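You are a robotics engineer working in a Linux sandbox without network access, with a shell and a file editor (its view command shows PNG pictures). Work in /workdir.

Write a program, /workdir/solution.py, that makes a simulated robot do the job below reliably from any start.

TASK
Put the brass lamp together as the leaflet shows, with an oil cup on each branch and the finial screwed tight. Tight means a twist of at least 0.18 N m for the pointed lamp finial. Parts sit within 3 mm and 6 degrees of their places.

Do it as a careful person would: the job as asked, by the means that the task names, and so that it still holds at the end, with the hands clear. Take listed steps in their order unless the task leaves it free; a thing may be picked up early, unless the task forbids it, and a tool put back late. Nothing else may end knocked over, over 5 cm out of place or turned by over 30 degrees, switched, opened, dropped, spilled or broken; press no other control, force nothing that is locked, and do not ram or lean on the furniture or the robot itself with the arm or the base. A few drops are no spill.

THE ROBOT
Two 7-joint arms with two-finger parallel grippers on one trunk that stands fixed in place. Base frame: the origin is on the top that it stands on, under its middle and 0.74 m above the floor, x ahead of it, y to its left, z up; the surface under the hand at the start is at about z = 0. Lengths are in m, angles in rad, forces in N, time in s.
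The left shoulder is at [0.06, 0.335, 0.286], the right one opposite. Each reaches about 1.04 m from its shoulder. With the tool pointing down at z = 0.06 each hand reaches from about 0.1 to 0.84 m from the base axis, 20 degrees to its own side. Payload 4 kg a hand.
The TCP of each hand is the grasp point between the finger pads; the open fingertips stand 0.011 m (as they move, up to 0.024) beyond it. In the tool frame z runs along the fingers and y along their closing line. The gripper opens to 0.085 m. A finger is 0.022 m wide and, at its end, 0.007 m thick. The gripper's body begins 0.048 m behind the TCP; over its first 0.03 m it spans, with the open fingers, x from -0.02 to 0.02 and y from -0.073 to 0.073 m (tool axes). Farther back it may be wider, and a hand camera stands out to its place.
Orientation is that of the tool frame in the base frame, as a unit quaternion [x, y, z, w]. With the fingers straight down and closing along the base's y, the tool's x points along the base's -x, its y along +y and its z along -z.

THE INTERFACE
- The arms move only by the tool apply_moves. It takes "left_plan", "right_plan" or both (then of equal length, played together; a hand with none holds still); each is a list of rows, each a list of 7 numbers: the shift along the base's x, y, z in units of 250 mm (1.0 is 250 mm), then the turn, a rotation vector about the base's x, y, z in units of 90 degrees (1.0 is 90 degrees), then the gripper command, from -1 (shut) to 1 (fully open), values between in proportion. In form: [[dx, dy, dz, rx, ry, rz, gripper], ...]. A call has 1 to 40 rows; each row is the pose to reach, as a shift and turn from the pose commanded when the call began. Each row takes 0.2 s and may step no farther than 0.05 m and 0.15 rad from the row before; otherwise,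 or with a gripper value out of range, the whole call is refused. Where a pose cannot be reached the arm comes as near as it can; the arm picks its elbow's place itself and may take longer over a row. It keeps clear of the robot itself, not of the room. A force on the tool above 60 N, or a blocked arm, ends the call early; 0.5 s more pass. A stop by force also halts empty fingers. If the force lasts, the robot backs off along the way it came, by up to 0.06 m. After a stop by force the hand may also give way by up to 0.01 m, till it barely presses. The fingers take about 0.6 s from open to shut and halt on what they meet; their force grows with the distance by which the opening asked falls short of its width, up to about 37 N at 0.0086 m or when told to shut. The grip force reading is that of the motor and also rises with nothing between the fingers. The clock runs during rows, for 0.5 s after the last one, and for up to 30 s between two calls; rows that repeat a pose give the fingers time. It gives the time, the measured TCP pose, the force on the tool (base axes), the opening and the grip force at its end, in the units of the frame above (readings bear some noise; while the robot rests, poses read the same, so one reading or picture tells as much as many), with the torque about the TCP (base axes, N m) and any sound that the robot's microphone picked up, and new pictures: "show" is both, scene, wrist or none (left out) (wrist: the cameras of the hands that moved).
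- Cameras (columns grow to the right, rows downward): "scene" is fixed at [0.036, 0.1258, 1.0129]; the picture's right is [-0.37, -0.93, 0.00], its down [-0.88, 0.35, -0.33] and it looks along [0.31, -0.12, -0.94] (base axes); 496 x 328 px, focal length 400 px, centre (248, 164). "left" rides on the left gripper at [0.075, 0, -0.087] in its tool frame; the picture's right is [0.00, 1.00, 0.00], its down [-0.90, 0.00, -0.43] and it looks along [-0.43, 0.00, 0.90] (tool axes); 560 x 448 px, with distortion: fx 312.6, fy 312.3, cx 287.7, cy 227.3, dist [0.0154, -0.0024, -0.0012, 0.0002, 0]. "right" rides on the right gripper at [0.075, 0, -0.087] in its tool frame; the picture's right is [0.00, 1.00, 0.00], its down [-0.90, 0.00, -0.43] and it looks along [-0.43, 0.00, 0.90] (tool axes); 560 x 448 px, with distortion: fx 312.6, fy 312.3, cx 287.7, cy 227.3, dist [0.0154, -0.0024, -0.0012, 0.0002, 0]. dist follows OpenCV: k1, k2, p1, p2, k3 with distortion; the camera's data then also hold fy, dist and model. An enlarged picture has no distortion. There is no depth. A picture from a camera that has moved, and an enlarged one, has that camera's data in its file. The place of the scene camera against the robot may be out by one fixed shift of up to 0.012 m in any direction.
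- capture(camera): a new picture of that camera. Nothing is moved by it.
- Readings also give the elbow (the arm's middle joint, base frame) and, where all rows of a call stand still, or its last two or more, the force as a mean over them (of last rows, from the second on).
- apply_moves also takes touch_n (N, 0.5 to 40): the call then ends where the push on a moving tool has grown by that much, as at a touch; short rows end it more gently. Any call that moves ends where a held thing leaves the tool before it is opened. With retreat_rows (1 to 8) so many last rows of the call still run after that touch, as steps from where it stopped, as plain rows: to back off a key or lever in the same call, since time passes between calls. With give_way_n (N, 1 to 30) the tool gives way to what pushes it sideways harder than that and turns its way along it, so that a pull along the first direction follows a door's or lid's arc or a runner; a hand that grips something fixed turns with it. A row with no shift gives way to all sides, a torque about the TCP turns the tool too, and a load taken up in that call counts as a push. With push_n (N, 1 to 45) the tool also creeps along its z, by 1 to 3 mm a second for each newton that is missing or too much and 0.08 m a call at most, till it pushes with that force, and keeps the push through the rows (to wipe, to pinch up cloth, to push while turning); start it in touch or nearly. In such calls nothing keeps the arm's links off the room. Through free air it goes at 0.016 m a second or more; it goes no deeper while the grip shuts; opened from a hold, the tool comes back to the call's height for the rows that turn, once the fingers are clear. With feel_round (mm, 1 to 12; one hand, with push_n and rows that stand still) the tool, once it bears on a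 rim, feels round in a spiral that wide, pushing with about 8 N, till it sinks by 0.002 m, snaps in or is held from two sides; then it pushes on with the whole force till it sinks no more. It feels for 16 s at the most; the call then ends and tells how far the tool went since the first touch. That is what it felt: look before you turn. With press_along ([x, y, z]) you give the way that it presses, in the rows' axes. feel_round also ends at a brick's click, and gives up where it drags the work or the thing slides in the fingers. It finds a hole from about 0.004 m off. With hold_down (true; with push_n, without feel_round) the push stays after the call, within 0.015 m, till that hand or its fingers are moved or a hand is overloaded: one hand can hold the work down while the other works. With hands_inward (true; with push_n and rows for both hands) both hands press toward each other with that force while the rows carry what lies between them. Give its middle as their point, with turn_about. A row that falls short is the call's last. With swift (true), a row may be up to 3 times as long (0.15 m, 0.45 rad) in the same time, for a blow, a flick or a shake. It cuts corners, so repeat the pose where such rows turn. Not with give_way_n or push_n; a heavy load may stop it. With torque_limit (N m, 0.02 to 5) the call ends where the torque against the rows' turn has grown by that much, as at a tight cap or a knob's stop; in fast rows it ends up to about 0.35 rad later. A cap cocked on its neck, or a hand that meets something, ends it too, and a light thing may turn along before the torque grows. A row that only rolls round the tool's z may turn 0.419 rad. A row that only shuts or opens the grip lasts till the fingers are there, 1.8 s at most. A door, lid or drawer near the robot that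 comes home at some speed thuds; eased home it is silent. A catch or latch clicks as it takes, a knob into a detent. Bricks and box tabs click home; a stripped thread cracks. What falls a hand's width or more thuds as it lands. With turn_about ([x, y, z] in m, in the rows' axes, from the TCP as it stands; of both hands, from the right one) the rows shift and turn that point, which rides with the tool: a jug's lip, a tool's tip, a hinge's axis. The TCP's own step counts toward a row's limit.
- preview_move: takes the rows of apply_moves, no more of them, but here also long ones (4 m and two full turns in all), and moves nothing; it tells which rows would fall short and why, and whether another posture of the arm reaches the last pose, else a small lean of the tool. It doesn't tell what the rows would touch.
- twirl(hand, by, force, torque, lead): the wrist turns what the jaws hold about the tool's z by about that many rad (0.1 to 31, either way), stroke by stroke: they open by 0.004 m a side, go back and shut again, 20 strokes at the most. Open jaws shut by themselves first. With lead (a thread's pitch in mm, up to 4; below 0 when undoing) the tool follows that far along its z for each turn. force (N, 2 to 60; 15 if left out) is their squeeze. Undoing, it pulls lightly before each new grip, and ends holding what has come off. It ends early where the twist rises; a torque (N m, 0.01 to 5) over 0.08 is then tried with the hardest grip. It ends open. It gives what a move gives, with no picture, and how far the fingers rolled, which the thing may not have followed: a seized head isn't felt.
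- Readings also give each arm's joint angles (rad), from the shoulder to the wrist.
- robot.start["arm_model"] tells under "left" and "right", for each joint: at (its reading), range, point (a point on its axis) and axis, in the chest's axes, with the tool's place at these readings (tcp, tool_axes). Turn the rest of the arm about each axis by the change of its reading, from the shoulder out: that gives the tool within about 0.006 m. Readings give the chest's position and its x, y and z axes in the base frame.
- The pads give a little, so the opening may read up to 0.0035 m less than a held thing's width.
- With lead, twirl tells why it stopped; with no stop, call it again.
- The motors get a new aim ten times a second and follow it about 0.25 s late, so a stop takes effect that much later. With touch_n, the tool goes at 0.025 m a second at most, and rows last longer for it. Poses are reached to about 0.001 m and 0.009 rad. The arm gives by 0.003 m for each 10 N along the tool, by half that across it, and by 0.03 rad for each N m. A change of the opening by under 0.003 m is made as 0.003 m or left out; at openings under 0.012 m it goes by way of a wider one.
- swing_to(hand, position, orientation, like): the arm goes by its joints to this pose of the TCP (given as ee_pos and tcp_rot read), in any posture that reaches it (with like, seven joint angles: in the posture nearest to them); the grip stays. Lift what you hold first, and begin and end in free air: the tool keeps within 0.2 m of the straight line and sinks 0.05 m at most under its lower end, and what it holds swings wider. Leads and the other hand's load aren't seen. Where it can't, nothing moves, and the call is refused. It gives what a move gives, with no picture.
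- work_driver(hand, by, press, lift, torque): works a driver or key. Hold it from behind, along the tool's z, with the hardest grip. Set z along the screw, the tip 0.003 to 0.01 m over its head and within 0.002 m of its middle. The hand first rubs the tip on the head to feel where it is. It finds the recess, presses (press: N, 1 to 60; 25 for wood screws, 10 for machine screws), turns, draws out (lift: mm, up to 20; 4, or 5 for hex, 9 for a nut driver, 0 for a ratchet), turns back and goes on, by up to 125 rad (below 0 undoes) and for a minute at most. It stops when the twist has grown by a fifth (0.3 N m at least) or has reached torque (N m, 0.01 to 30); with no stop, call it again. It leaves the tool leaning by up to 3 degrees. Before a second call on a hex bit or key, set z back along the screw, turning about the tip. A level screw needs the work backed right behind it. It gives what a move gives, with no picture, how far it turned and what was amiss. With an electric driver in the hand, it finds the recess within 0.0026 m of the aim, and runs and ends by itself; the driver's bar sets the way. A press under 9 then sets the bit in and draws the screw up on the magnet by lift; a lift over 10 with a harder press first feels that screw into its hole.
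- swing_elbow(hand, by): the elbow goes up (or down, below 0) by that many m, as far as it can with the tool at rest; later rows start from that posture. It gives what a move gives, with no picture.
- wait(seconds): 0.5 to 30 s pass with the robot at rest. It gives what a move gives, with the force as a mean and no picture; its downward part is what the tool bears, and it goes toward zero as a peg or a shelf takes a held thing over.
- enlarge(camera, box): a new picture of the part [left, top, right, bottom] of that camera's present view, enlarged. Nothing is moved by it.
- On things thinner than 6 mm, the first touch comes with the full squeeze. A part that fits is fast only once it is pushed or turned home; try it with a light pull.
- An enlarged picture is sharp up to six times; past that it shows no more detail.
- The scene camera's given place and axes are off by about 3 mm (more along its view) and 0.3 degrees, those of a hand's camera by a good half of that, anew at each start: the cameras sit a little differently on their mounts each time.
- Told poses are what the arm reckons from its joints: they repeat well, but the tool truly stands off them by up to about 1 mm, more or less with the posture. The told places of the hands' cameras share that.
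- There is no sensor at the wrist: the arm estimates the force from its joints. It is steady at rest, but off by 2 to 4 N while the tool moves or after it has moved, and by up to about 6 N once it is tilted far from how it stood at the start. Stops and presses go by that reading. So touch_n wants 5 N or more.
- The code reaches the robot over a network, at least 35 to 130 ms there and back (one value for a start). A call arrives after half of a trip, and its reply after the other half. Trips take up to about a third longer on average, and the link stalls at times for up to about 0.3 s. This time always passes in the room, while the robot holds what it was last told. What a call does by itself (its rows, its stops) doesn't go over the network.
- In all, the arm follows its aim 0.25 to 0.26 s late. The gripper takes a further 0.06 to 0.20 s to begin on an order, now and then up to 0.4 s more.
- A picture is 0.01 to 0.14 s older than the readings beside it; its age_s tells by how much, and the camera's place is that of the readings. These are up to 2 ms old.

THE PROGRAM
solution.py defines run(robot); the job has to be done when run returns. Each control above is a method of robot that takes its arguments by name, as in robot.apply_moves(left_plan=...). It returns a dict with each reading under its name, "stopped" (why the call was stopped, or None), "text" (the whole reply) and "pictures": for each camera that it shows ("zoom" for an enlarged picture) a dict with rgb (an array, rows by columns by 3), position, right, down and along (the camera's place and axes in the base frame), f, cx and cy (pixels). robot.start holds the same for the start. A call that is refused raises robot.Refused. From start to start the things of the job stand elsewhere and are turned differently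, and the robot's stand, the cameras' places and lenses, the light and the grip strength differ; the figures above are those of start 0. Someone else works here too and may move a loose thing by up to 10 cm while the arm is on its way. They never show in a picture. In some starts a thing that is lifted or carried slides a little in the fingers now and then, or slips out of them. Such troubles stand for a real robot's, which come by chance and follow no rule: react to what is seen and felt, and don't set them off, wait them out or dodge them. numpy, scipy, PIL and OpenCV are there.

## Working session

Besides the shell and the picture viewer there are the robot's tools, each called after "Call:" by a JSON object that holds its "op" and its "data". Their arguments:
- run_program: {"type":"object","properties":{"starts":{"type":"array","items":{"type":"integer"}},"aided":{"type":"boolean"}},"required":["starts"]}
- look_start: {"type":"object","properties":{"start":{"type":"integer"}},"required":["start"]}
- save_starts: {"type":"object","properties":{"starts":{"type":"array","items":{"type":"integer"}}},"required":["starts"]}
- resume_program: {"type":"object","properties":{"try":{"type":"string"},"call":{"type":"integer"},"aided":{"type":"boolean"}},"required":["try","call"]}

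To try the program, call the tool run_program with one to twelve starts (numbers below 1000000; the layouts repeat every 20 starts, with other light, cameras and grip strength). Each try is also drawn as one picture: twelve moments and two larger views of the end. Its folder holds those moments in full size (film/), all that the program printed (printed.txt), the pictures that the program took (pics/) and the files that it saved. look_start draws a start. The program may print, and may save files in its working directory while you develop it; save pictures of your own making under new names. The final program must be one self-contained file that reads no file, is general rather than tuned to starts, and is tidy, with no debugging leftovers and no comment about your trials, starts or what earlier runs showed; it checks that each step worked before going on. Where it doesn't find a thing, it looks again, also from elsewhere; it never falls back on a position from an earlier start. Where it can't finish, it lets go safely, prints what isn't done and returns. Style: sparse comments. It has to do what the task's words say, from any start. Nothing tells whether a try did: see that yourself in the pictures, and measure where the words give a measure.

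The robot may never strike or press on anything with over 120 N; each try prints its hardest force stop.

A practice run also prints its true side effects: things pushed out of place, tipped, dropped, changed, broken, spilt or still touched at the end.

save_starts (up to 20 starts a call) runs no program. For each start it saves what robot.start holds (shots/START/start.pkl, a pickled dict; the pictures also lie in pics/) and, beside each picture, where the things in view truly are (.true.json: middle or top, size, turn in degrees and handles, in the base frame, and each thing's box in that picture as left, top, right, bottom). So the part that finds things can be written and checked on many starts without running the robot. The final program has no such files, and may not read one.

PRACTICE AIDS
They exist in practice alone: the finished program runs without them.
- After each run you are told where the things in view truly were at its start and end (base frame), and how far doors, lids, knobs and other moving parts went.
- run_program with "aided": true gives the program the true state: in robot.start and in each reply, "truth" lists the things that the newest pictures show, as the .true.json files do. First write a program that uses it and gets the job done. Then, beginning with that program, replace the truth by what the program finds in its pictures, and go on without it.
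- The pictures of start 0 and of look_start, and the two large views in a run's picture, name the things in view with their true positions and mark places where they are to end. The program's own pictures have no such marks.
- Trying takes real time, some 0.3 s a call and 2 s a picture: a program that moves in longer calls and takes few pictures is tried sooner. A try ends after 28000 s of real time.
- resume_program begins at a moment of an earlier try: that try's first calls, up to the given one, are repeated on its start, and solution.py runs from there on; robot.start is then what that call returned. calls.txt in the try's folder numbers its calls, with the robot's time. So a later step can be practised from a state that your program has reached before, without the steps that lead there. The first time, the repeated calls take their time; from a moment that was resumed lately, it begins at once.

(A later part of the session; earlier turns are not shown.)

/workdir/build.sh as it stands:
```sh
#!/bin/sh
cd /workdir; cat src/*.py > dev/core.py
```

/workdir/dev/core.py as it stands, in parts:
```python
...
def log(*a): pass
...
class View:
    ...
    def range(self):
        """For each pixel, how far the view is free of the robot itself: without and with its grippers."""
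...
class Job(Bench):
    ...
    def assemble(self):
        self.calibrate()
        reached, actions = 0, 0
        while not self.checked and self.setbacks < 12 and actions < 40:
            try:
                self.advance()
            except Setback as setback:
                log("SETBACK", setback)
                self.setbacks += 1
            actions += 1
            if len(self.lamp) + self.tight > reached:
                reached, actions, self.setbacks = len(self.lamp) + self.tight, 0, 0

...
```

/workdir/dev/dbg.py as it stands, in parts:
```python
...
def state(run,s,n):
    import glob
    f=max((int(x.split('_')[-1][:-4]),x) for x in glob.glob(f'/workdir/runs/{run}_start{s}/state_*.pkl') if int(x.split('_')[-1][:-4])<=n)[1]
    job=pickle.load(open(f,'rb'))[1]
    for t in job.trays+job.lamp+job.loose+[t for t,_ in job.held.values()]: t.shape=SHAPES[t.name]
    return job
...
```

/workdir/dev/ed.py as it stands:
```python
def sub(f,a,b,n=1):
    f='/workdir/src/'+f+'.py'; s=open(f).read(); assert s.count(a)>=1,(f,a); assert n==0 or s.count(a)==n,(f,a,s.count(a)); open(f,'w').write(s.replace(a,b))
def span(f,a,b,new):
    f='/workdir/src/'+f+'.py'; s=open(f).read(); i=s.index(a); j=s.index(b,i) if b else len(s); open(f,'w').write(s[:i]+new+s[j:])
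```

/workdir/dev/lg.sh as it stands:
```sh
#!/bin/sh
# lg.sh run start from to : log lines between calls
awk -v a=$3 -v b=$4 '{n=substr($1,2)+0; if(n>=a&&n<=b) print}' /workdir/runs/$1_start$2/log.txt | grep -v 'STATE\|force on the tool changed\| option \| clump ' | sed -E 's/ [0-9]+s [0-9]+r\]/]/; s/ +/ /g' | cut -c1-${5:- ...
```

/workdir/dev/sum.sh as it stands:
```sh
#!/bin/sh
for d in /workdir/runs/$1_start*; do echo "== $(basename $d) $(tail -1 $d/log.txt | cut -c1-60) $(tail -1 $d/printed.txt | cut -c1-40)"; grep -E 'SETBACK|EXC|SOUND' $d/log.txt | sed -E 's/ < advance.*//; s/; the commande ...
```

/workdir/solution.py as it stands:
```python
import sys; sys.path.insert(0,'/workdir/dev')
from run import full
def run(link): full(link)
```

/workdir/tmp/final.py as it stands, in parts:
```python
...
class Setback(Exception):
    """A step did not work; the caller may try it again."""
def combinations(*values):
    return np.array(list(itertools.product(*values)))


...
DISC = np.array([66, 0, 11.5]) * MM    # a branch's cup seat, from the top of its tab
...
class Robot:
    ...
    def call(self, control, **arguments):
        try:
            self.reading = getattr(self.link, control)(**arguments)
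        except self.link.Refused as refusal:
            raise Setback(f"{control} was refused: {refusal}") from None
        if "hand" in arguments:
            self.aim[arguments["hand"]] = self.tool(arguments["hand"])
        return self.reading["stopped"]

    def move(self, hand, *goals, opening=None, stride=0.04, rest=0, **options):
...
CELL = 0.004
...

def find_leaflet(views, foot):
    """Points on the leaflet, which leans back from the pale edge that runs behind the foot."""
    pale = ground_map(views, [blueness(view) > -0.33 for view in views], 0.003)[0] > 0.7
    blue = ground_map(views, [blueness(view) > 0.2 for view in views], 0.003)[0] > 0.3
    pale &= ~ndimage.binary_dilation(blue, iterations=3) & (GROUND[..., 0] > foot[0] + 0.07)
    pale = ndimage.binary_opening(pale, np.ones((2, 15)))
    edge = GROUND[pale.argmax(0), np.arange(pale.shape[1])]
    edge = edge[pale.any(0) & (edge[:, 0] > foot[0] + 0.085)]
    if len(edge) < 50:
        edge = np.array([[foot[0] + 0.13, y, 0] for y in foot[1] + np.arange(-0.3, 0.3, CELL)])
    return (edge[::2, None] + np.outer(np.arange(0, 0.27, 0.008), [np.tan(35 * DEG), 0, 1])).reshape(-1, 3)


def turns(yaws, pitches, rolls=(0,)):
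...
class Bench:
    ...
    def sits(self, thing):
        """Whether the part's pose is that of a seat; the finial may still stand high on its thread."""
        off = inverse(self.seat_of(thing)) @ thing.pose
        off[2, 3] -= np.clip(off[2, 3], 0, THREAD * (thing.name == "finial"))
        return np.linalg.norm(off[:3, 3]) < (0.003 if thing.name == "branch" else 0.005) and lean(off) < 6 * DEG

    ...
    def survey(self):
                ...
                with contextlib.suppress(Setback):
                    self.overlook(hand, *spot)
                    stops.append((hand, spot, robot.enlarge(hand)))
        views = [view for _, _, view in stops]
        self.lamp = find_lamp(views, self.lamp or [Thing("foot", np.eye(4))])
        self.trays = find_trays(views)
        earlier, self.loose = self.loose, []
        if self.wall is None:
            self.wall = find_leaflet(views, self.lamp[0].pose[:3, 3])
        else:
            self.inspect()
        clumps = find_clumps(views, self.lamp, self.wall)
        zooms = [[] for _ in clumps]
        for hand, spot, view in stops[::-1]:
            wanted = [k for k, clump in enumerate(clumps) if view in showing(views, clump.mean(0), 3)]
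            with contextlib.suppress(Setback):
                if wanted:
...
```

```bash
cd /workdir; sh dev/sum.sh 023 130; grep -h 'REFUSED' runs/023_start*/log.txt | cut -c1-140 | head; for d in runs/023_start*; do grep twirl $d/log.txt | grep -v STOP | awk '{printf "%s/%s/%s ", $5,$6,substr($0,index($0,"twist"),5)=="twist"?"T":"-"}'; echo; done
```

```text
== 023_start17 [1106 1559s 1528r] END cpu 166.6 The lamp is together and the finial is t
[254] the branch does not sit in its place verify:1801 < place:1785 < deliver:1853
[733] the left hand fell short of its goal (the held thing left the tool) go:724 < fetch:1680
[733] the cup has slipped out of the left hand check_hold:1610
== 023_start18 [908 1348s 1334r] END cpu 144.8 The lamp is together and the finial is t
== 023_start19 [1176 1642s 1493r] END cpu 164.1 The lamp is together and the finial is t
[421] the fingers missed the branch close_in:1662 < fetch:1673
[564] the branch cannot be fitted with this grip deliver:1860
== 023_start20 [1506 2109s 1898r] END cpu 210.1 The lamp is together and the finial is t
[322] the left hand fell short of its goal (the held thing left the tool) go:724 < fetch:1680
[322] the branch has slipped out of the left hand check_hold:1610
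[622] the branch cannot be fitted with this grip deliver:1860
[748] the left hand fell short of its goal (the held thing left the tool) go:724 < fetch:1680
[748] the branch has slipped out of the left hand check_hold:1610
[953] the fingers missed the cup close_in:1662 < fetch:1673
== 023_start23 [1275 1814s 1746r] END cpu 217.4 The lamp is together and the finial is t
[263] the left hand fell short of its goal (the held thing left the tool) go:724 < fetch:1680
[263] the branch has slipped out of the left hand check_hold:1610
[765] the fingers missed the cup close_in:1662 < fetch:1673
[1014] the left arm was stopped on its way (the held thing left the tool) swing:749 < swing:1311 < travel:1315 < place:1746 < deli
[1017] the bowl has slipped out of the left hand check_hold:1610 < feel:1614 < set_down:1711 < deliver:1855
== 023_start24 [911 1335s 1321r] END cpu 130.8 The lamp is together and the finial is t
== 023_start26 [1125 1584s 1504r] END cpu 181.1 The lamp is together and the finial is t
[489] the fingers missed the branch close_in:1662 < fetch:1673
== 023_start28 [1768 2521s 2194r] END cpu 258.7 The lamp is together and the finial is t
[193] the right hand fell short of its goal (the held thing left the tool) go:724 < fetch:1680
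[193] the hub has slipped out of the right hand check_hold:1610
x3 [421] the branch does not sit in its place verify:1801 < place:1785 < deliver:1853
x2 [711] the branch cannot be fitted with this grip deliver:1860
[1166] the right hand fell short of its goal (the held thing left the tool) go:724 < fetch:1680
[1166] the cup has slipped out of the right hand check_hold:1610
[1424] the left arm was stopped on its way (the held thing left the tool) swing:749 < swing:1311 < travel:1315 < place:1746 < deli
[1424] the cup has slipped out of the left hand check_hold:1610
0.24/13/- 0.24/13/- 0.24/11.87/T 0.33/0.035/T 0.24/0/T 
0.24/13/- 0.24/13/- 0.24/11.87/T 0.33/0.017/T 0.24/0/T 
0.24/13/- 0.24/13/- 0.24/11.89/T 0.33/0.035/T 0.24/0/T 
0.24/13/- 0.24/13/- 0.24/11.66/T 0.33/0.035/T 0.24/0.017/T 
0.24/13/- 0.24/13/- 0.24/11.68/T 0.33/0.995/- 0.24/0.017/T 
0.24/13/- 0.24/13/- 0.24/11.73/T 0.33/0.017/T 0.24/0/T 
0.24/13/- 0.24/13/- 0.24/11.36/T 0.33/0.017/T 0.24/0/T 
0.24/13/- 0.24/13/- 0.24/11.9/T 0.33/0.995/- 0.24/0.017/T 
```

```bash
cd /workdir && sh dev/lg.sh 023 17 225 300 130 | grep -v ' lamp ' | head -34; echo; sh dev/lg.sh 023 28 395 560 130 | grep -E 'place|held at|down|SETBACK|pick|grip' | cut -c1-120 | head -44
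```

```text
[225] feel branch 0.01 0.7053 [-0.227 -0.191 -0.223 0.257 0.062 -0.233]
[225] place branch left 0.3876 0.024 9.977 [ 0.79 0.39 -0.45 1.54 0.29 1.39 -2.47]
[233] locate hub 0.9219 [-0.064 0.109 0.022 0.096 0.086 -0.017]
[236] feel branch 0.01 0.6636 [ 0.01 -0.2 0. 1.56 -0.03 0.51]
[238] feel branch 0.01 0.7183 [-0.002 -0.099 0.089 0.126 0.172 0.154]
[239] locate hub 0.9045 [ 0.144 0.072 -0.125 0.117 0.061 -0.038]
[244] down 2.8 [ -0.09 0.38 -22.3 ] [-0.2 0. 0.5]
[245] feel branch 0.01 0.7424 [ 0.07 0.11 -0.06 -1.07 0.1 -0.51]
[245] held at [ 0.1 -0.09 1.28 -0.98 0.34 -0.53]
[254] locate branch 0.7219 [-0.38 0.44 3.26 -0.09 0.06 0.16]
[254] placed branch 0.7219 [-0.4 0.2 3.44] 1.456
[254] SETBACK the branch does not sit in its place verify:1801 < place:1785 < deliver:1853 < advance:1870 < advance:71 < assemble:
[254] pick branch left 1.14 0.0234 (0.0094 0.15 True) False 11.54 [0.254 0.023 0.115] 1.536 [ 0.72 0.39 -0.46 1.59 0.32 1.36 -2.43
[260] refit branch 0.7643 1 [-0.065 -0.119 -0.648 -0.157 0.773 0.098]
[264] in [ 0.405 0.479 -0.305 0.246 0.042 -0.001] [0.3 0.8 0.4]
[265] grip 0.01 0.0094 33.8 [0. 1.1 0.8]
[268] feel branch 0.01 0.7203 [ 0.45 0. -1.33 0.1 -0.35 0.48]
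[268] place branch left 0.4562 0.024 10.4 [ 0.8 0.39 -0.45 1.53 0.29 1.4 -2.46]
[276] locate hub 0.9223 [-0.023 0.071 -0.054 0.152 0.056 -0.017]
[278] feel branch 0.01 0.6807 [ 0.214 0.059 -0.292 -0.279 -0.037 -0.026]
[281] feel branch 0.01 0.6568 [-0.345 0.474 0.563 0.075 0.268 -0.721]
[282] locate hub 0.9034 [ 0.119 -0.002 -0.261 0.159 0.047 -0.044]
[287] down 3.091 [ 0.46 -0.28 -22.01] [-0.5 -0.1 1.1]
[288] down 2.991 [ 0. -0.5 -0.1] [-1.2 0.2 7.3]
[290] feel branch 0.01 0.6473 [-0.03 -0.28 0.03 -1.79 0.09 -0.29]
[290] held at [ 0.15 0.63 1.68 -1.9 0.56 -0.29]
[299] locate branch 0.7168 [ 0.22 0.37 2.25 -1. -0.08 -0.31]
[299] placed branch 0.7168 [-0.05 0.6 2.42] 1.705
[299] pick branch left 2.288 0.0234 (0.0094 0.15 True) False 2.026 [0.312 0.411 0.035] 2.026 [ 1.11 0.31 1.46 2.24 -0.42 0.88 -2.4

[410] down 3.211 [ 0.28 0.33 -21.89] [1.3 0.4 1.3]
[411] down 3.211 [0. 0. 0.] [ 0.2 -1.1 6.3]
[412] held at [-0.17 -0.56 1.89 -0.13 0.07 0.21]
[421] placed branch 0.7151 [-0.59 -0.23 3.85] 1.061
[421] SETBACK the branch does not sit in its place verify:1801 < place:1785 < deliver:1853 < advance:1870 < advance:71 <
[421] pick branch right 0.9405 0.0234 (0.0094 0.15 True) False 11.29 [0.318 0.067 0.115] 1.289 [ 1.03 0.28 -0. 1.69 0.18
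[431] grip 0.0099 0.0094 19.7 [0.1 0.9 2.6]
[434] place branch right 0.4498 0.0239 10.68 [ 0.69 0.68 -0. 1. -0.18 1.51 1.93]
[454] down 2.251 [ -0.06 -0.27 -22.85] [0.6 0.2 3.9]
[455] held at [-0.087 -0.046 0.848 -0.502 0.08 -0.271]
[464] placed branch 0.6835 [-0.28 -0.31 2.99] 1.91
[464] SETBACK the branch does not sit in its place verify:1801 < place:1785 < deliver:1853 < advance:1870 < advance:71 <
[464] pick branch right 1.045 0.0234 (0.0094 0.15 True) False 11.66 [0.419 0.043 0.114] 1.656 [ 0.68 0.47 -0. 1.42 -0.2 
[473] grip 0.0099 0.0094 19.4 [0.1 0.9 0.8]
[476] place branch right 0.4469 0.0239 10.46 [ 0.69 0.71 -0. 0.95 -0.17 1.55 1.92]
[494] down 1.579 [ -0.13 0.11 -23.52] [0.2 0.8 2.3]
[495] held at [-0.39 1.02 0.67 -0.11 0.32 -0.75]
[504] placed branch 0.6845 [-0.3 0.39 3.09] 1.926
[504] SETBACK the branch does not sit in its place verify:1801 < place:1785 < deliver:1853 < advance:1870 < advance:71 <
[504] pick branch left 1.408 0.0234 (0.0094 0.15 True) False 11.66 [0.419 0.043 0.115] 1.677 [ 0.76 0.55 -0. 1.27 -0.05 
[519] grip 0.0099 0.0094 19.6 [-0.3 -0.6 2. ]
[522] place branch left 0.6316 0.0239 9.509 [ 0.59 0.38 0. 1.51 -0.17 1.29 -1.25]
[539] down 1.927 [ 0.04 0.01 -23.17] [-0.4 -0.8 5.6]
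[540] held at [ 0.235 0.213 0.444 0.532 -0.065 -0.284]
[549] placed branch 0.7534 [0.26 0.32 1.01] 2.132
[549] pick branch left 3.604 0.02 (0.006 1 False) False 7.949 [0.408 0.469 0.01 ] 83.79 [-0.56 0.41 -0.47 1.96 0.44 0.83
[560] grip 0.0061 0.006 18.5 [-0.5 -0.8 0.3]
```

```bash
cd /workdir && cat > tmp/st.py <<'E'
import re,glob,sys
for run in sys.argv[1:]:
  for d in sorted(glob.glob(f'/workdir/runs/{run}_start*')):
    o=[];h=None
    for l in open(d+'/log.txt'):
        nums=lambda s:[float(x) for x in re.findall(r'-?\d+\.?\d*(?:e-?\d+)?',s)]
        if ' held at ' in l: h=nums(l.split('held at')[1])
        if ' down ' in l: dn=nums(l.split('down')[1])
        if ' placed branch' in l:
            p=nums(l.split('placed branch')[1]); o.append(f'{dn[0]-1.5:4.1f}/{dn[-1]:3.0f}N/{h[2]:4.1f}/{p[3]:4.1f}')
    print(d[-11:],' '.join(o))
E
python tmp/st.py 022 023; ls runs/023_start17/d | awk -F_ '$1>=238 && $1<=300'
```

```text
022_start10  1.0/  5N/ 1.2/ 1.1  1.3/  3N/ 1.5/ 2.4  1.5/  7N/ 1.5/ 0.7  0.4/  5N/ 0.7/ 1.6 -0.4/  5N/ 0.3/ 0.1
022_start11  1.1/  1N/ 1.2/ 2.7  1.3/  4N/ 1.6/ 1.0 -0.3/  3N/-0.2/-0.3 -0.8/  1N/ 0.1/-0.8 -0.1/  3N/-0.0/-0.7
022_start12  1.5/  7N/ 1.6/ 2.2  0.3/  4N/ 0.4/ 0.3  0.1/  4N/-0.2/-0.4  0.8/  4N/ 1.0/ 1.9  0.6/  2N/ 1.1/ 0.5
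022_start13  0.7/ -0N/ 1.1/ 2.2  0.4/  1N/ 0.6/ 0.4  0.2/  1N/ 0.3/ 0.1  1.2/ -1N/-2.4/-0.0 -0.3/  3N/-0.4/-0.8
022_start14  0.8/  4N/ 0.6/ 1.3  0.5/  2N/ 0.6/ 0.6  1.4/  3N/ 1.3/-0.0 -0.2/  2N/-0.1/-0.4 -0.9/  0N/-0.0/-0.7
022_start15 -0.2/  5N/-0.1/ 1.4  0.3/  1N/ 0.5/ 0.6  0.9/  0N/ 0.8/-0.4  0.9/  2N/ 0.8/-0.1  0.0/  3N/ 0.2/ 0.2
022_start16 -0.3/  2N/-0.2/ 1.1  0.5/  3N/ 0.5/ 0.7  1.2/  4N/ 1.1/ 0.4  0.7/  3N/ 0.9/ 0.3 -0.5/ -2N/ 0.0/-0.5
/022_start9  1.2/  2N/ 1.0/ 1.9  0.5/  6N/ 0.3/ 1.3 -0.4/  2N/-0.1/-0.2 -0.1/  3N/-0.2/-0.3  1.1/  4N/ 1.1/ 1.5
023_start17  1.3/  0N/ 1.3/ 3.4  1.5/  7N/ 1.7/ 2.4 -0.0/  3N/ 0.3/ 0.2  0.9/  4N/ 1.0/ 0.8  0.2/  3N/ 0.3/ 0.0 -0.4/  1N/-0.1/ 0.1
023_start18  1.3/  0N/ 1.3/ 2.1  0.9/  4N/ 1.7/-0.1  1.4/  6N/ 1.4/ 0.6  0.1/  3N/ 0.1/-0.0 -0.2/  5N/ 0.2/-0.6
023_start19  0.8/  3N/ 0.9/ 1.8  1.4/  7N/ 1.4/ 2.4  1.1/  5N/ 1.3/ 2.1  0.8/  7N/ 1.0/ 0.8 -0.6/  5N/-0.4/-0.2
023_start20 -0.3/  4N/ 0.0/ 1.0  0.7/  3N/ 0.5/ 0.1  0.3/  2N/ 0.5/-0.5  1.1/  0N/ 1.4/-0.2  0.1/  3N/ 0.4/ 0.2
023_start23  0.3/  4N/ 0.2/ 0.8  0.2/  4N/ 0.2/ 0.7  1.6/  6N/ 1.6/ 1.0  0.1/  6N/ 0.2/ 1.4  1.1/  3N/ 1.3/ 1.3
023_start24  0.7/  1N/ 0.6/ 2.5  1.2/ -0N/ 1.2/ 2.5  0.7/  4N/ 1.0/-0.5 -0.6/  2N/-0.2/-1.1 -0.6/  0N/-0.6/-1.0
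023_start26  1.2/  6N/ 1.2/ 2.7  0.4/  2N/ 0.3/ 0.3  0.6/  3N/ 0.7/ 1.6 -0.1/  5N/ 0.0/-0.1  1.2/  5N/ 1.3/ 1.3
023_start28  1.7/  6N/ 1.9/ 3.9  0.8/  4N/ 0.8/ 3.0  0.1/  2N/ 0.7/ 3.1  0.4/  6N/ 0.4/ 1.0  0.5/  6N/ 0.8/ 0.6  0.6/  6N/ 0.6/ 0.6 -0.2/  2N/-0.3/-0.4 -0.5/  2N/-0.4/-0.4
0238_feel.jpg
0239_locate.jpg
0245_feel.jpg
0254_lamp.jpg
0254_locate.jpg
0260_refit.jpg
0268_feel.jpg
0276_lamp.jpg
0276_locate.jpg
0278_feel.jpg
0281_feel.jpg
0282_locate.jpg
0290_feel.jpg
0299_lamp.jpg
0299_locate.jpg
```

```bash
cd /workdir && python - <<'E'
import cv2,numpy as np
a=[cv2.imread(f) for f in ['runs/023_start17/d/0254_locate.jpg','runs/023_start28/d/0421_locate.jpg']]
cv2.imwrite('tmp/a.png',np.vstack(a))
E
grep -E '^\[(233|254|276|299) ' runs/023_start17/log.txt | grep ' lamp ' | cut -c1-120;  grep ' lamp ' runs/023_start28/log.txt | sed -n 6,18p | cut -c1-120
```

```text
[233 280s 328r] lamp 0.8893 [-0.483  0.046  0.242 -0.083  0.016 -0.006]
[254 296s 349r] lamp 0.8321 [ 0.332 -0.045  0.068  0.081 -0.07  -0.047]
[276 319s 370r] lamp 0.8797 [-0.336  0.236 -0.094 -0.136 -0.    -0.192]
[299 338s 393r] lamp 0.8326 [ 0.015 -0.085  0.075  0.077 -0.144 -0.242]
[241 316s 315r] find lamp [0.232 0.744 0.   ] 0.05425 0.09433 [-145.67  671.56   -0.49   -0.02   -0.09    0.27]
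[241 316s 315r] find lamp [0.373 0.072 0.   ] 0.7173 0.8883 [ 0.76  -0.449 -0.827  0.058 -0.174 -0.269]
[257 337s 327r] lamp 0.7069 [ 0.569  0.348  0.099  0.033 -0.106 -0.166]
[358 452s 427r] lamp 0.7212 [-1.36  0.06  0.57  0.03  0.31 -0.49]
[375 469s 444r] lamp 0.6854 [ 0.024 -0.113 -0.147 -0.158 -0.018 -0.361]
[400 502s 472r] lamp 0.8777 [-0.061 -0.636 -0.091 -0.11  -0.186  0.018]
[421 520s 492r] lamp 0.8062 [ 0.038  0.008 -0.059 -0.071 -0.172 -0.395]
[446 556s 528r] lamp 0.8736 [-0.099  0.749  0.436  0.184  0.027  0.138]
[464 572s 547r] lamp 0.8047 [-0.043 -0.308 -0.33  -0.089  0.008  0.042]
[484 593s 572r] lamp 0.8546 [ 0.315  0.124  0.407  0.147 -0.03  -0.555]
[504 611s 589r] lamp 0.7965 [-0.214 -0.177 -0.238 -0.056  0.001  0.09 ]
[531 651s 621r] lamp 0.6615 [ 1.5   0.37  0.35 -0.06  0.06  0.37]
[549 667s 637r] lamp 0.6676 [ 0.03   0.256 -0.23   0.096 -0.132 -0.273]
```

View /workdir/tmp/a.png

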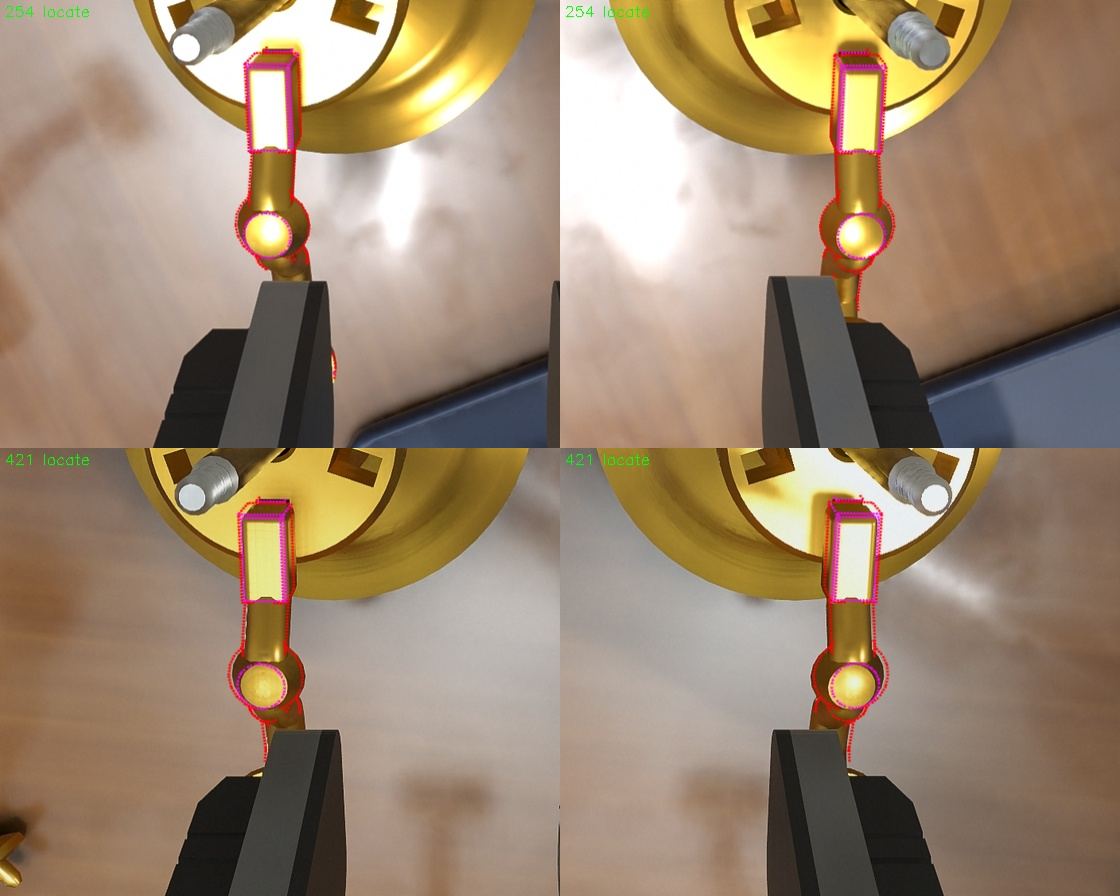

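```bash
cd /workdir && grep -n -A8 'def verify' src_022/h_job.py | cut -c1-150; grep -A6 'def place_paths' src_022/f_plan.py; for a in "19 405 421" "20 935 953" "23 745 765" "26 470 489"; do sh dev/lg.sh 023 $a 135 | grep -E 'pick|refit| in |grip'; done
```

```text
328:    def verify(self, hand, thing):
329-        """Looks from the hand's present height whether the part sits in its place; if not, it counts as loose."""
330-        robot, whole, close = self.robot, [], []
331-        tool = robot.aim[hand]
332-        for side in (0.035, -0.035):
333-            robot.go(hand, moved(tool, side * level(tool[:3, 1])), rest=1)
334-            whole.append(self.look(hand, np.vstack([part.cloud() for part in self.lamp])))
335-            close.append(self.look(hand, thing.cloud()))
336-        self.lamp.remove(thing)
def place_paths(tools, rise):
    """Two poses to look from at that height, then straight down."""
    back, side = -0.05 * level(tools[..., :3, 0]), 0.04 * level(tools[..., :3, 1])
    offsets = [rise * Z + back + side, rise * Z + back - side, *(rise * share * Z for share in (1, 0.7, 0.4, 0.15, 0))]
    return np.stack([moved(tools, offset) for offset in offsets], -3)


[405] pick branch left 7.219 0.02 (0.006 1.3 False) False 26.23 [0.156 0.45 0.015] 55.26 [-0.69 0.34 0.57 2.24 -0.3 1.1 -2.83]
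[412] refit branch 0.7333 0.9017 [ 1.34 1.12 -0.3 0.08 -0.22 -0.13]
[417] in [ 0.612 -0.205 0.066 0.116 0.005 -0.295] [-3. -0.9 0.9]
[418] grip 0 0.006 30 [-2.9 -0.9 1. ]
[940] pick cup right 0.2269 0.055 (0.041 0 True) False 0.08382 [ 0.391 -0.059 0.014] 0.08382 [ 0.64 0.54 -0. 1.63 -0. 0.97 1.13]
[947] refit cup 0.96 0.8391 [-0.452 0.356 0.581 0.092 -0.001 -0.126]
[949] in [-0.256 0.067 -0.021 -0.035 0.001 -0.111] [-0.9 2.4 0.1]
[950] grip 0 0.041 33.6 [-1. 2.4 0. ]
[750] pick cup right 0.302 0.055 (0.041 0 True) False 19.89 [ 0.334 -0.332 0.019] 0.1628 [0.22 0.44 0. 1.9 0.02 1.15 0.03]
[757] refit cup 0.9334 0.8738 [ 0.445 0.828 0.664 0.297 -0.314 0.271]
[761] in [-0.013 -0.185 0.408 0.104 0.017 0.04 ] [-0.8 -0.8 3.2]
[762] grip 0 0.041 17.1 [-1. -0.7 3.2]
[480] refit branch 0.6881 0.8518 [-0.268 0.62 0.323 0.132 0.301 -0.186]
[485] in [-0.749 0.285 0.117 -0.008 0.002 -0.125] [-0.1 -1.5 -0.5]
[486] grip 0.0107 0.02622 42.1 [ 0.1 -2.3 3.4]
```

```bash
cd /workdir && for a in "19 419 760" "20 951 1100" "23 763 900" "26 470 680" "28 560 960"; do echo "-- $a"; sh dev/lg.sh 023 $a 125 | grep -E 'pick|SETBACK|rest ' | sed -E 's/\] [0-9.e-]+ \[.*/]/' | head -7; done
```

```text
-- 19 419 760
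[421] SETBACK the fingers missed the branch close_in:1662 < fetch:1673 < advance:1874 < advance:71 < assemble:1890
[537] pick branch right 2.206 0.03047 (0.01647 0.3511 False) False 30 [0.157 0.449 0.014]
[555] rest branch False 3.051 [0.243 0.332 0.049]
[564] SETBACK the branch cannot be fitted with this grip deliver:1860 < advance:1870 < advance:71 < assemble:1890
[684] pick branch right 3.733 0.0495 (0.0355 2 False) False 5.307 [0.223 0.317 0.015]
[754] pick cup left 0.2367 0.055 (0.041 0 True) False 0.1113 [ 0.354 -0.127 0.018]
-- 20 951 1100
[953] SETBACK the fingers missed the cup close_in:1662 < fetch:1673 < advance:1874 < advance:71 < assemble:1890
[1073] pick cup left 0.2491 0.055 (0.041 0 True) False 0.0611 [ 0.449 -0.019 0.014]
-- 23 763 900
[765] SETBACK the fingers missed the cup close_in:1662 < fetch:1673 < advance:1874 < advance:71 < assemble:1890
[864] pick cup left 0.3297 0.055 (0.041 0 True) False 0.1556 [ 0.266 -0.118 0.019]
-- 26 470 680
[489] SETBACK the fingers missed the branch close_in:1662 < fetch:1673 < advance:1874 < advance:71 < assemble:1890
[599] pick branch right 2.106 0.024 (0.01 0.3 False) False 26.5 [0.398 0.27 0.021]
[672] pick cup right 0.2073 0.055 (0.041 0 True) False 10.13 [ 0.429 -0.414 0.018]
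-- 28 560 960
[620] pick branch right 3.624 0.02 (0.006 1 False) False 8.468 [0.196 0.197 0.011]
[688] pick branch left 0.4698 0.02997 (0.01597 0.08002 False) False 30 [0.208 0.353 0.019]
[701] rest branch False 2.145 [ 0.286 -0.185 0.054]
[711] SETBACK the branch cannot be fitted with this grip deliver:1860 < advance:1870 < advance:71 < assemble:1890
[827] pick branch left 2.587 0.017 (0.01 0.6 False) False 11.72 [ 0.26 -0.172 0.015]
[897] pick branch right 0.3885 0.02998 (0.01598 0.05684 False) False 30 [0.217 0.428 0.028]
[912] rest branch False 2.756 [ 0.286 -0.19 0.044]
```

```bash
cd /workdir && python - <<'E'
import sys,glob; sys.path.insert(0,'/workdir/dev')
from dbg import *
for run,ss in (('021',range(3,9)),('022',range(9,17)),('023',(17,18,19,20,23,24,26,28))):
    o=[]
    for s in ss:
        j=state(run,s,175); e=j.wall[j.wall[:,2]==0]; f=j.lamp[0].pose[:3,3]
        o.append(f'{s}:{len(e)} x{e[:,0].min()-f[0]:.2f}..{e[:,0].max()-f[0]:.2f} t{len(j.trays)}')
    print(run,' | '.join(o))
E
grep -h 'left the tool' runs/023_start17/log.txt | head -3 | cut -c1-260; head -5 runs/023_start17/calls.txt | cut -c1-200; grep -h 'STOP' runs/023_start*/log.txt | sed -E 's/^\[[^]]*\] //; s/[0-9.]+/N/g' | sort | uniq -c | sort -rn | cut -c1-220
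```

```text
021 3:54 x0.11..0.14 t2 | 4:49 x0.22..0.24 t2 | 5:53 x0.17..0.18 t2 | 6:50 x0.14..0.19 t2 | 7:53 x0.13..0.15 t2 | 8:53 x0.11..0.13 t2
022 9:53 x0.12..0.13 t2 | 10:53 x0.15..0.15 t2 | 11:53 x0.25..0.28 t2 | 12:75 x0.13..0.16 t2 | 13:107 x0.09..0.20 t2 | 14:53 x0.14..0.14 t2 | 15:53 x0.14..0.16 t2 | 16:53 x0.17..0.19 t2
023 17:53 x0.22..0.25 t2 | 18:53 x0.19..0.22 t2 | 19:62 x0.14..0.19 t2 | 20:54 x0.20..0.24 t2 | 23:53 x0.11..0.13 t2 | 24:66 x0.22..0.26 t2 | 26:74 x0.14..0.20 t2 | 28:53 x0.11..0.13 t2
[732 866s 911r] STOP apply_moves stopped in row 5 (left hand): the held thing left the tool; the commanded pose is now the measured one
[733 867s 912r] SETBACK the left hand fell short of its goal (stopped in row 5 (left hand): the held thing left the tool; the commanded pose is now the measured one) go:724 < fetch:1680 < advance:1874 < advance:71 < assemble:1890
1 1.3 s apply_moves
2 2.1 s apply_moves
3 2.1 s enlarge
4 2.2 s enlarge
5 2.8 s enlarge
     22 STOP twirl the twist at the wrist rose to the torque asked for
     19 STOP apply_moves stopped in row N (left hand): the force on the tool changed by as much as was asked; the commanded pose now lies on the row's line, as far along as the tool got
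     11 STOP apply_moves stopped in row N (right hand): the force on the tool changed by as much as was asked; the commanded pose now lies on the row's line, as far along as the tool got
      4 STOP apply_moves stopped in row N (left hand): the held thing left the tool; the commanded pose is now the measured one
      2 STOP swing_to stopped (left hand): the held thing left the tool; the commanded pose is now the measured one
      2 STOP apply_moves stopped in row N (right hand): the held thing left the tool; the commanded pose is now the measured one
```

```bash
cd /workdir && cat > tmp/e4.py <<'E'
import sys; sys.path.insert(0,'/workdir/dev')
from ed import *
sub('g_bench','''np.linalg.norm(off[:3, 3]) < (0.003 if thing.name == "branch" else 0.005) and''','''np.linalg.norm(off[:3, 3]) < 0.005 and''')
sub('e_scene','''def find_leaflet(views, foot):
    """Points on the leaflet, which leans back from the pale edge that runs behind the foot."""''','''def find_leaflet(views, foot, insist):
    """Points on the leaflet, which leans back from a pale edge; without it, all behind the lamp counts as taken."""''')
sub('e_scene','''    if len(edge) < 50:
        edge = np.array([[foot[0] + 0.13, y, 0] for y in foot[1] + np.arange(-0.3, 0.3, CELL)])
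''','''    if len(edge) < 50:
        if insist:
            raise Setback("the leaflet is not to be seen")
        edge = foot * [1, 1, 0] + combinations([2 * DISC[0]], np.arange(-0.3, 0.3, CELL), [0])
''')
sub('g_bench','find_leaflet(views, self.lamp[0].pose[:3, 3])','find_leaflet(views, self.lamp[0].pose[:3, 3], self.surveys < 3)')
sub('d_arm','''        return self.reading["stopped"]
''','''        return self.reading["stopped"] and self.reading["stopped"].split(";")[0].split(": ")[-1]
''')
sub('h_job','''                log("SETBACK", setback)
''','''                log("SETBACK", setback)
                print(f"Setback: {setback}.")
''')
E
python tmp/e4.py && ./build.sh && grep -h -o 'STOP twirl.*' runs/023_start17/log.txt | head -1; cp solution.py dev/driver.py; python dev/final.py solution.py; python -c "
import solution; print('ok')"; grep -n 'log(\|trace(\|dump(\|open(\|pickle' solution.py; grep -c '#' solution.py; grep -n '#' solution.py | cut -c1-150
```

```text
STOP twirl the twist at the wrist rose to the torque asked for
unused arg plan_picking _ 1493
1914 lines
ok
296:            r, g, b = np.log(rgb + 8).transpose(2, 0, 1)
802:    return np.log((view.rgb[..., 2] + 8.0) / (view.rgb[..., 0] + 8.0))
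31
34:# ---------------------------------------------------------------- poses (4 x 4, stackable)
103:# ---------------------------------------------------------------- shapes (sizes in mm)
214:# ---------------------------------------------------------------- the parts
235:SLOT = 18.8 * MM                       # radius of the hub's slots
236:DISC = np.array([66, 0, 11.5]) * MM    # a branch's cup seat, from the top of its tab
237:SAG = shift(8 * MM) @ spin(Y, 1.5 * DEG) @ shift(-8 * MM)   # a branch droops in its slot
239:THREAD = 6 * MM                        # how far the finial is screwed down
267:LYING = {"thick stem": 82, "hub": 90, "cup": 66, "slim stem": 90, "bowl": 53, "finial": 82}   # tilt on its side
270:# ---------------------------------------------------------------- pictures
504:# ---------------------------------------------------------------- the arms
666:        self.aim = {h: self.tool(h) for h in HANDS}   # best guess of the pose last commanded
778:# ---------------------------------------------------------------- finding things
780:HEADROOM = 0.27   # nothing on the table stands higher
781:ASIDE = 0.66      # farther to the side, the table is not searched
782:SURE, DOUBTFUL = 0.5, 0.22   # scores with which a part is recognised
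982:# ---------------------------------------------------------------- grasps and ways
984:LEVERS = np.array([1, 1.2, 0.8, 1, 0.6, 0.6, 0.2])   # how far each joint moves the hand, roughly
1202:# ---------------------------------------------------------------- the bench: what is where, and getting about
1205:SEAT = {"thick stem": 36, "hub": 92, "slim stem": 112, "bowl": 162, "finial": 182}   # mm above the foot's sole
1206:FIRST_DEPTH = 0.66   # how far ahead the hands go before the wall has been seen
1215:        self.held = {}        # hand: (thing, its pose in the tool frame)
1216:        self.failures = []    # (hand, place) of takings that went wrong
1217:        self.stale = True     # whether things may lie elsewhere than known
1219:        self.setbacks = 0     # since the last step that was done
1428:# ---------------------------------------------------------------- the job
1430:DETOUR = {"stand": 1.5, "relay": 2.5, "shift": 10}   # what it costs to change the grip on a part
1433:SPAN = 0.15   # parts nearer to the lamp than this are taken first, as its branches will overhang them
1434:SNUG, FIRM = 0.24, 0.33   # N m: the twist that the finial has to hold, and that it is given if the grip allows
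1453:    # ------------------------------------------------------------ planning
1576:    # ------------------------------------------------------------ taking and holding
1706:    # ------------------------------------------------------------ fitting
```

```bash
cd /workdir && cp -r src src_024 && cp solution.py tmp/solution_024.py; md5sum solution.py
```

```text
30b24b3e5d0ce1cc8262a6a35b67995b  solution.py
```

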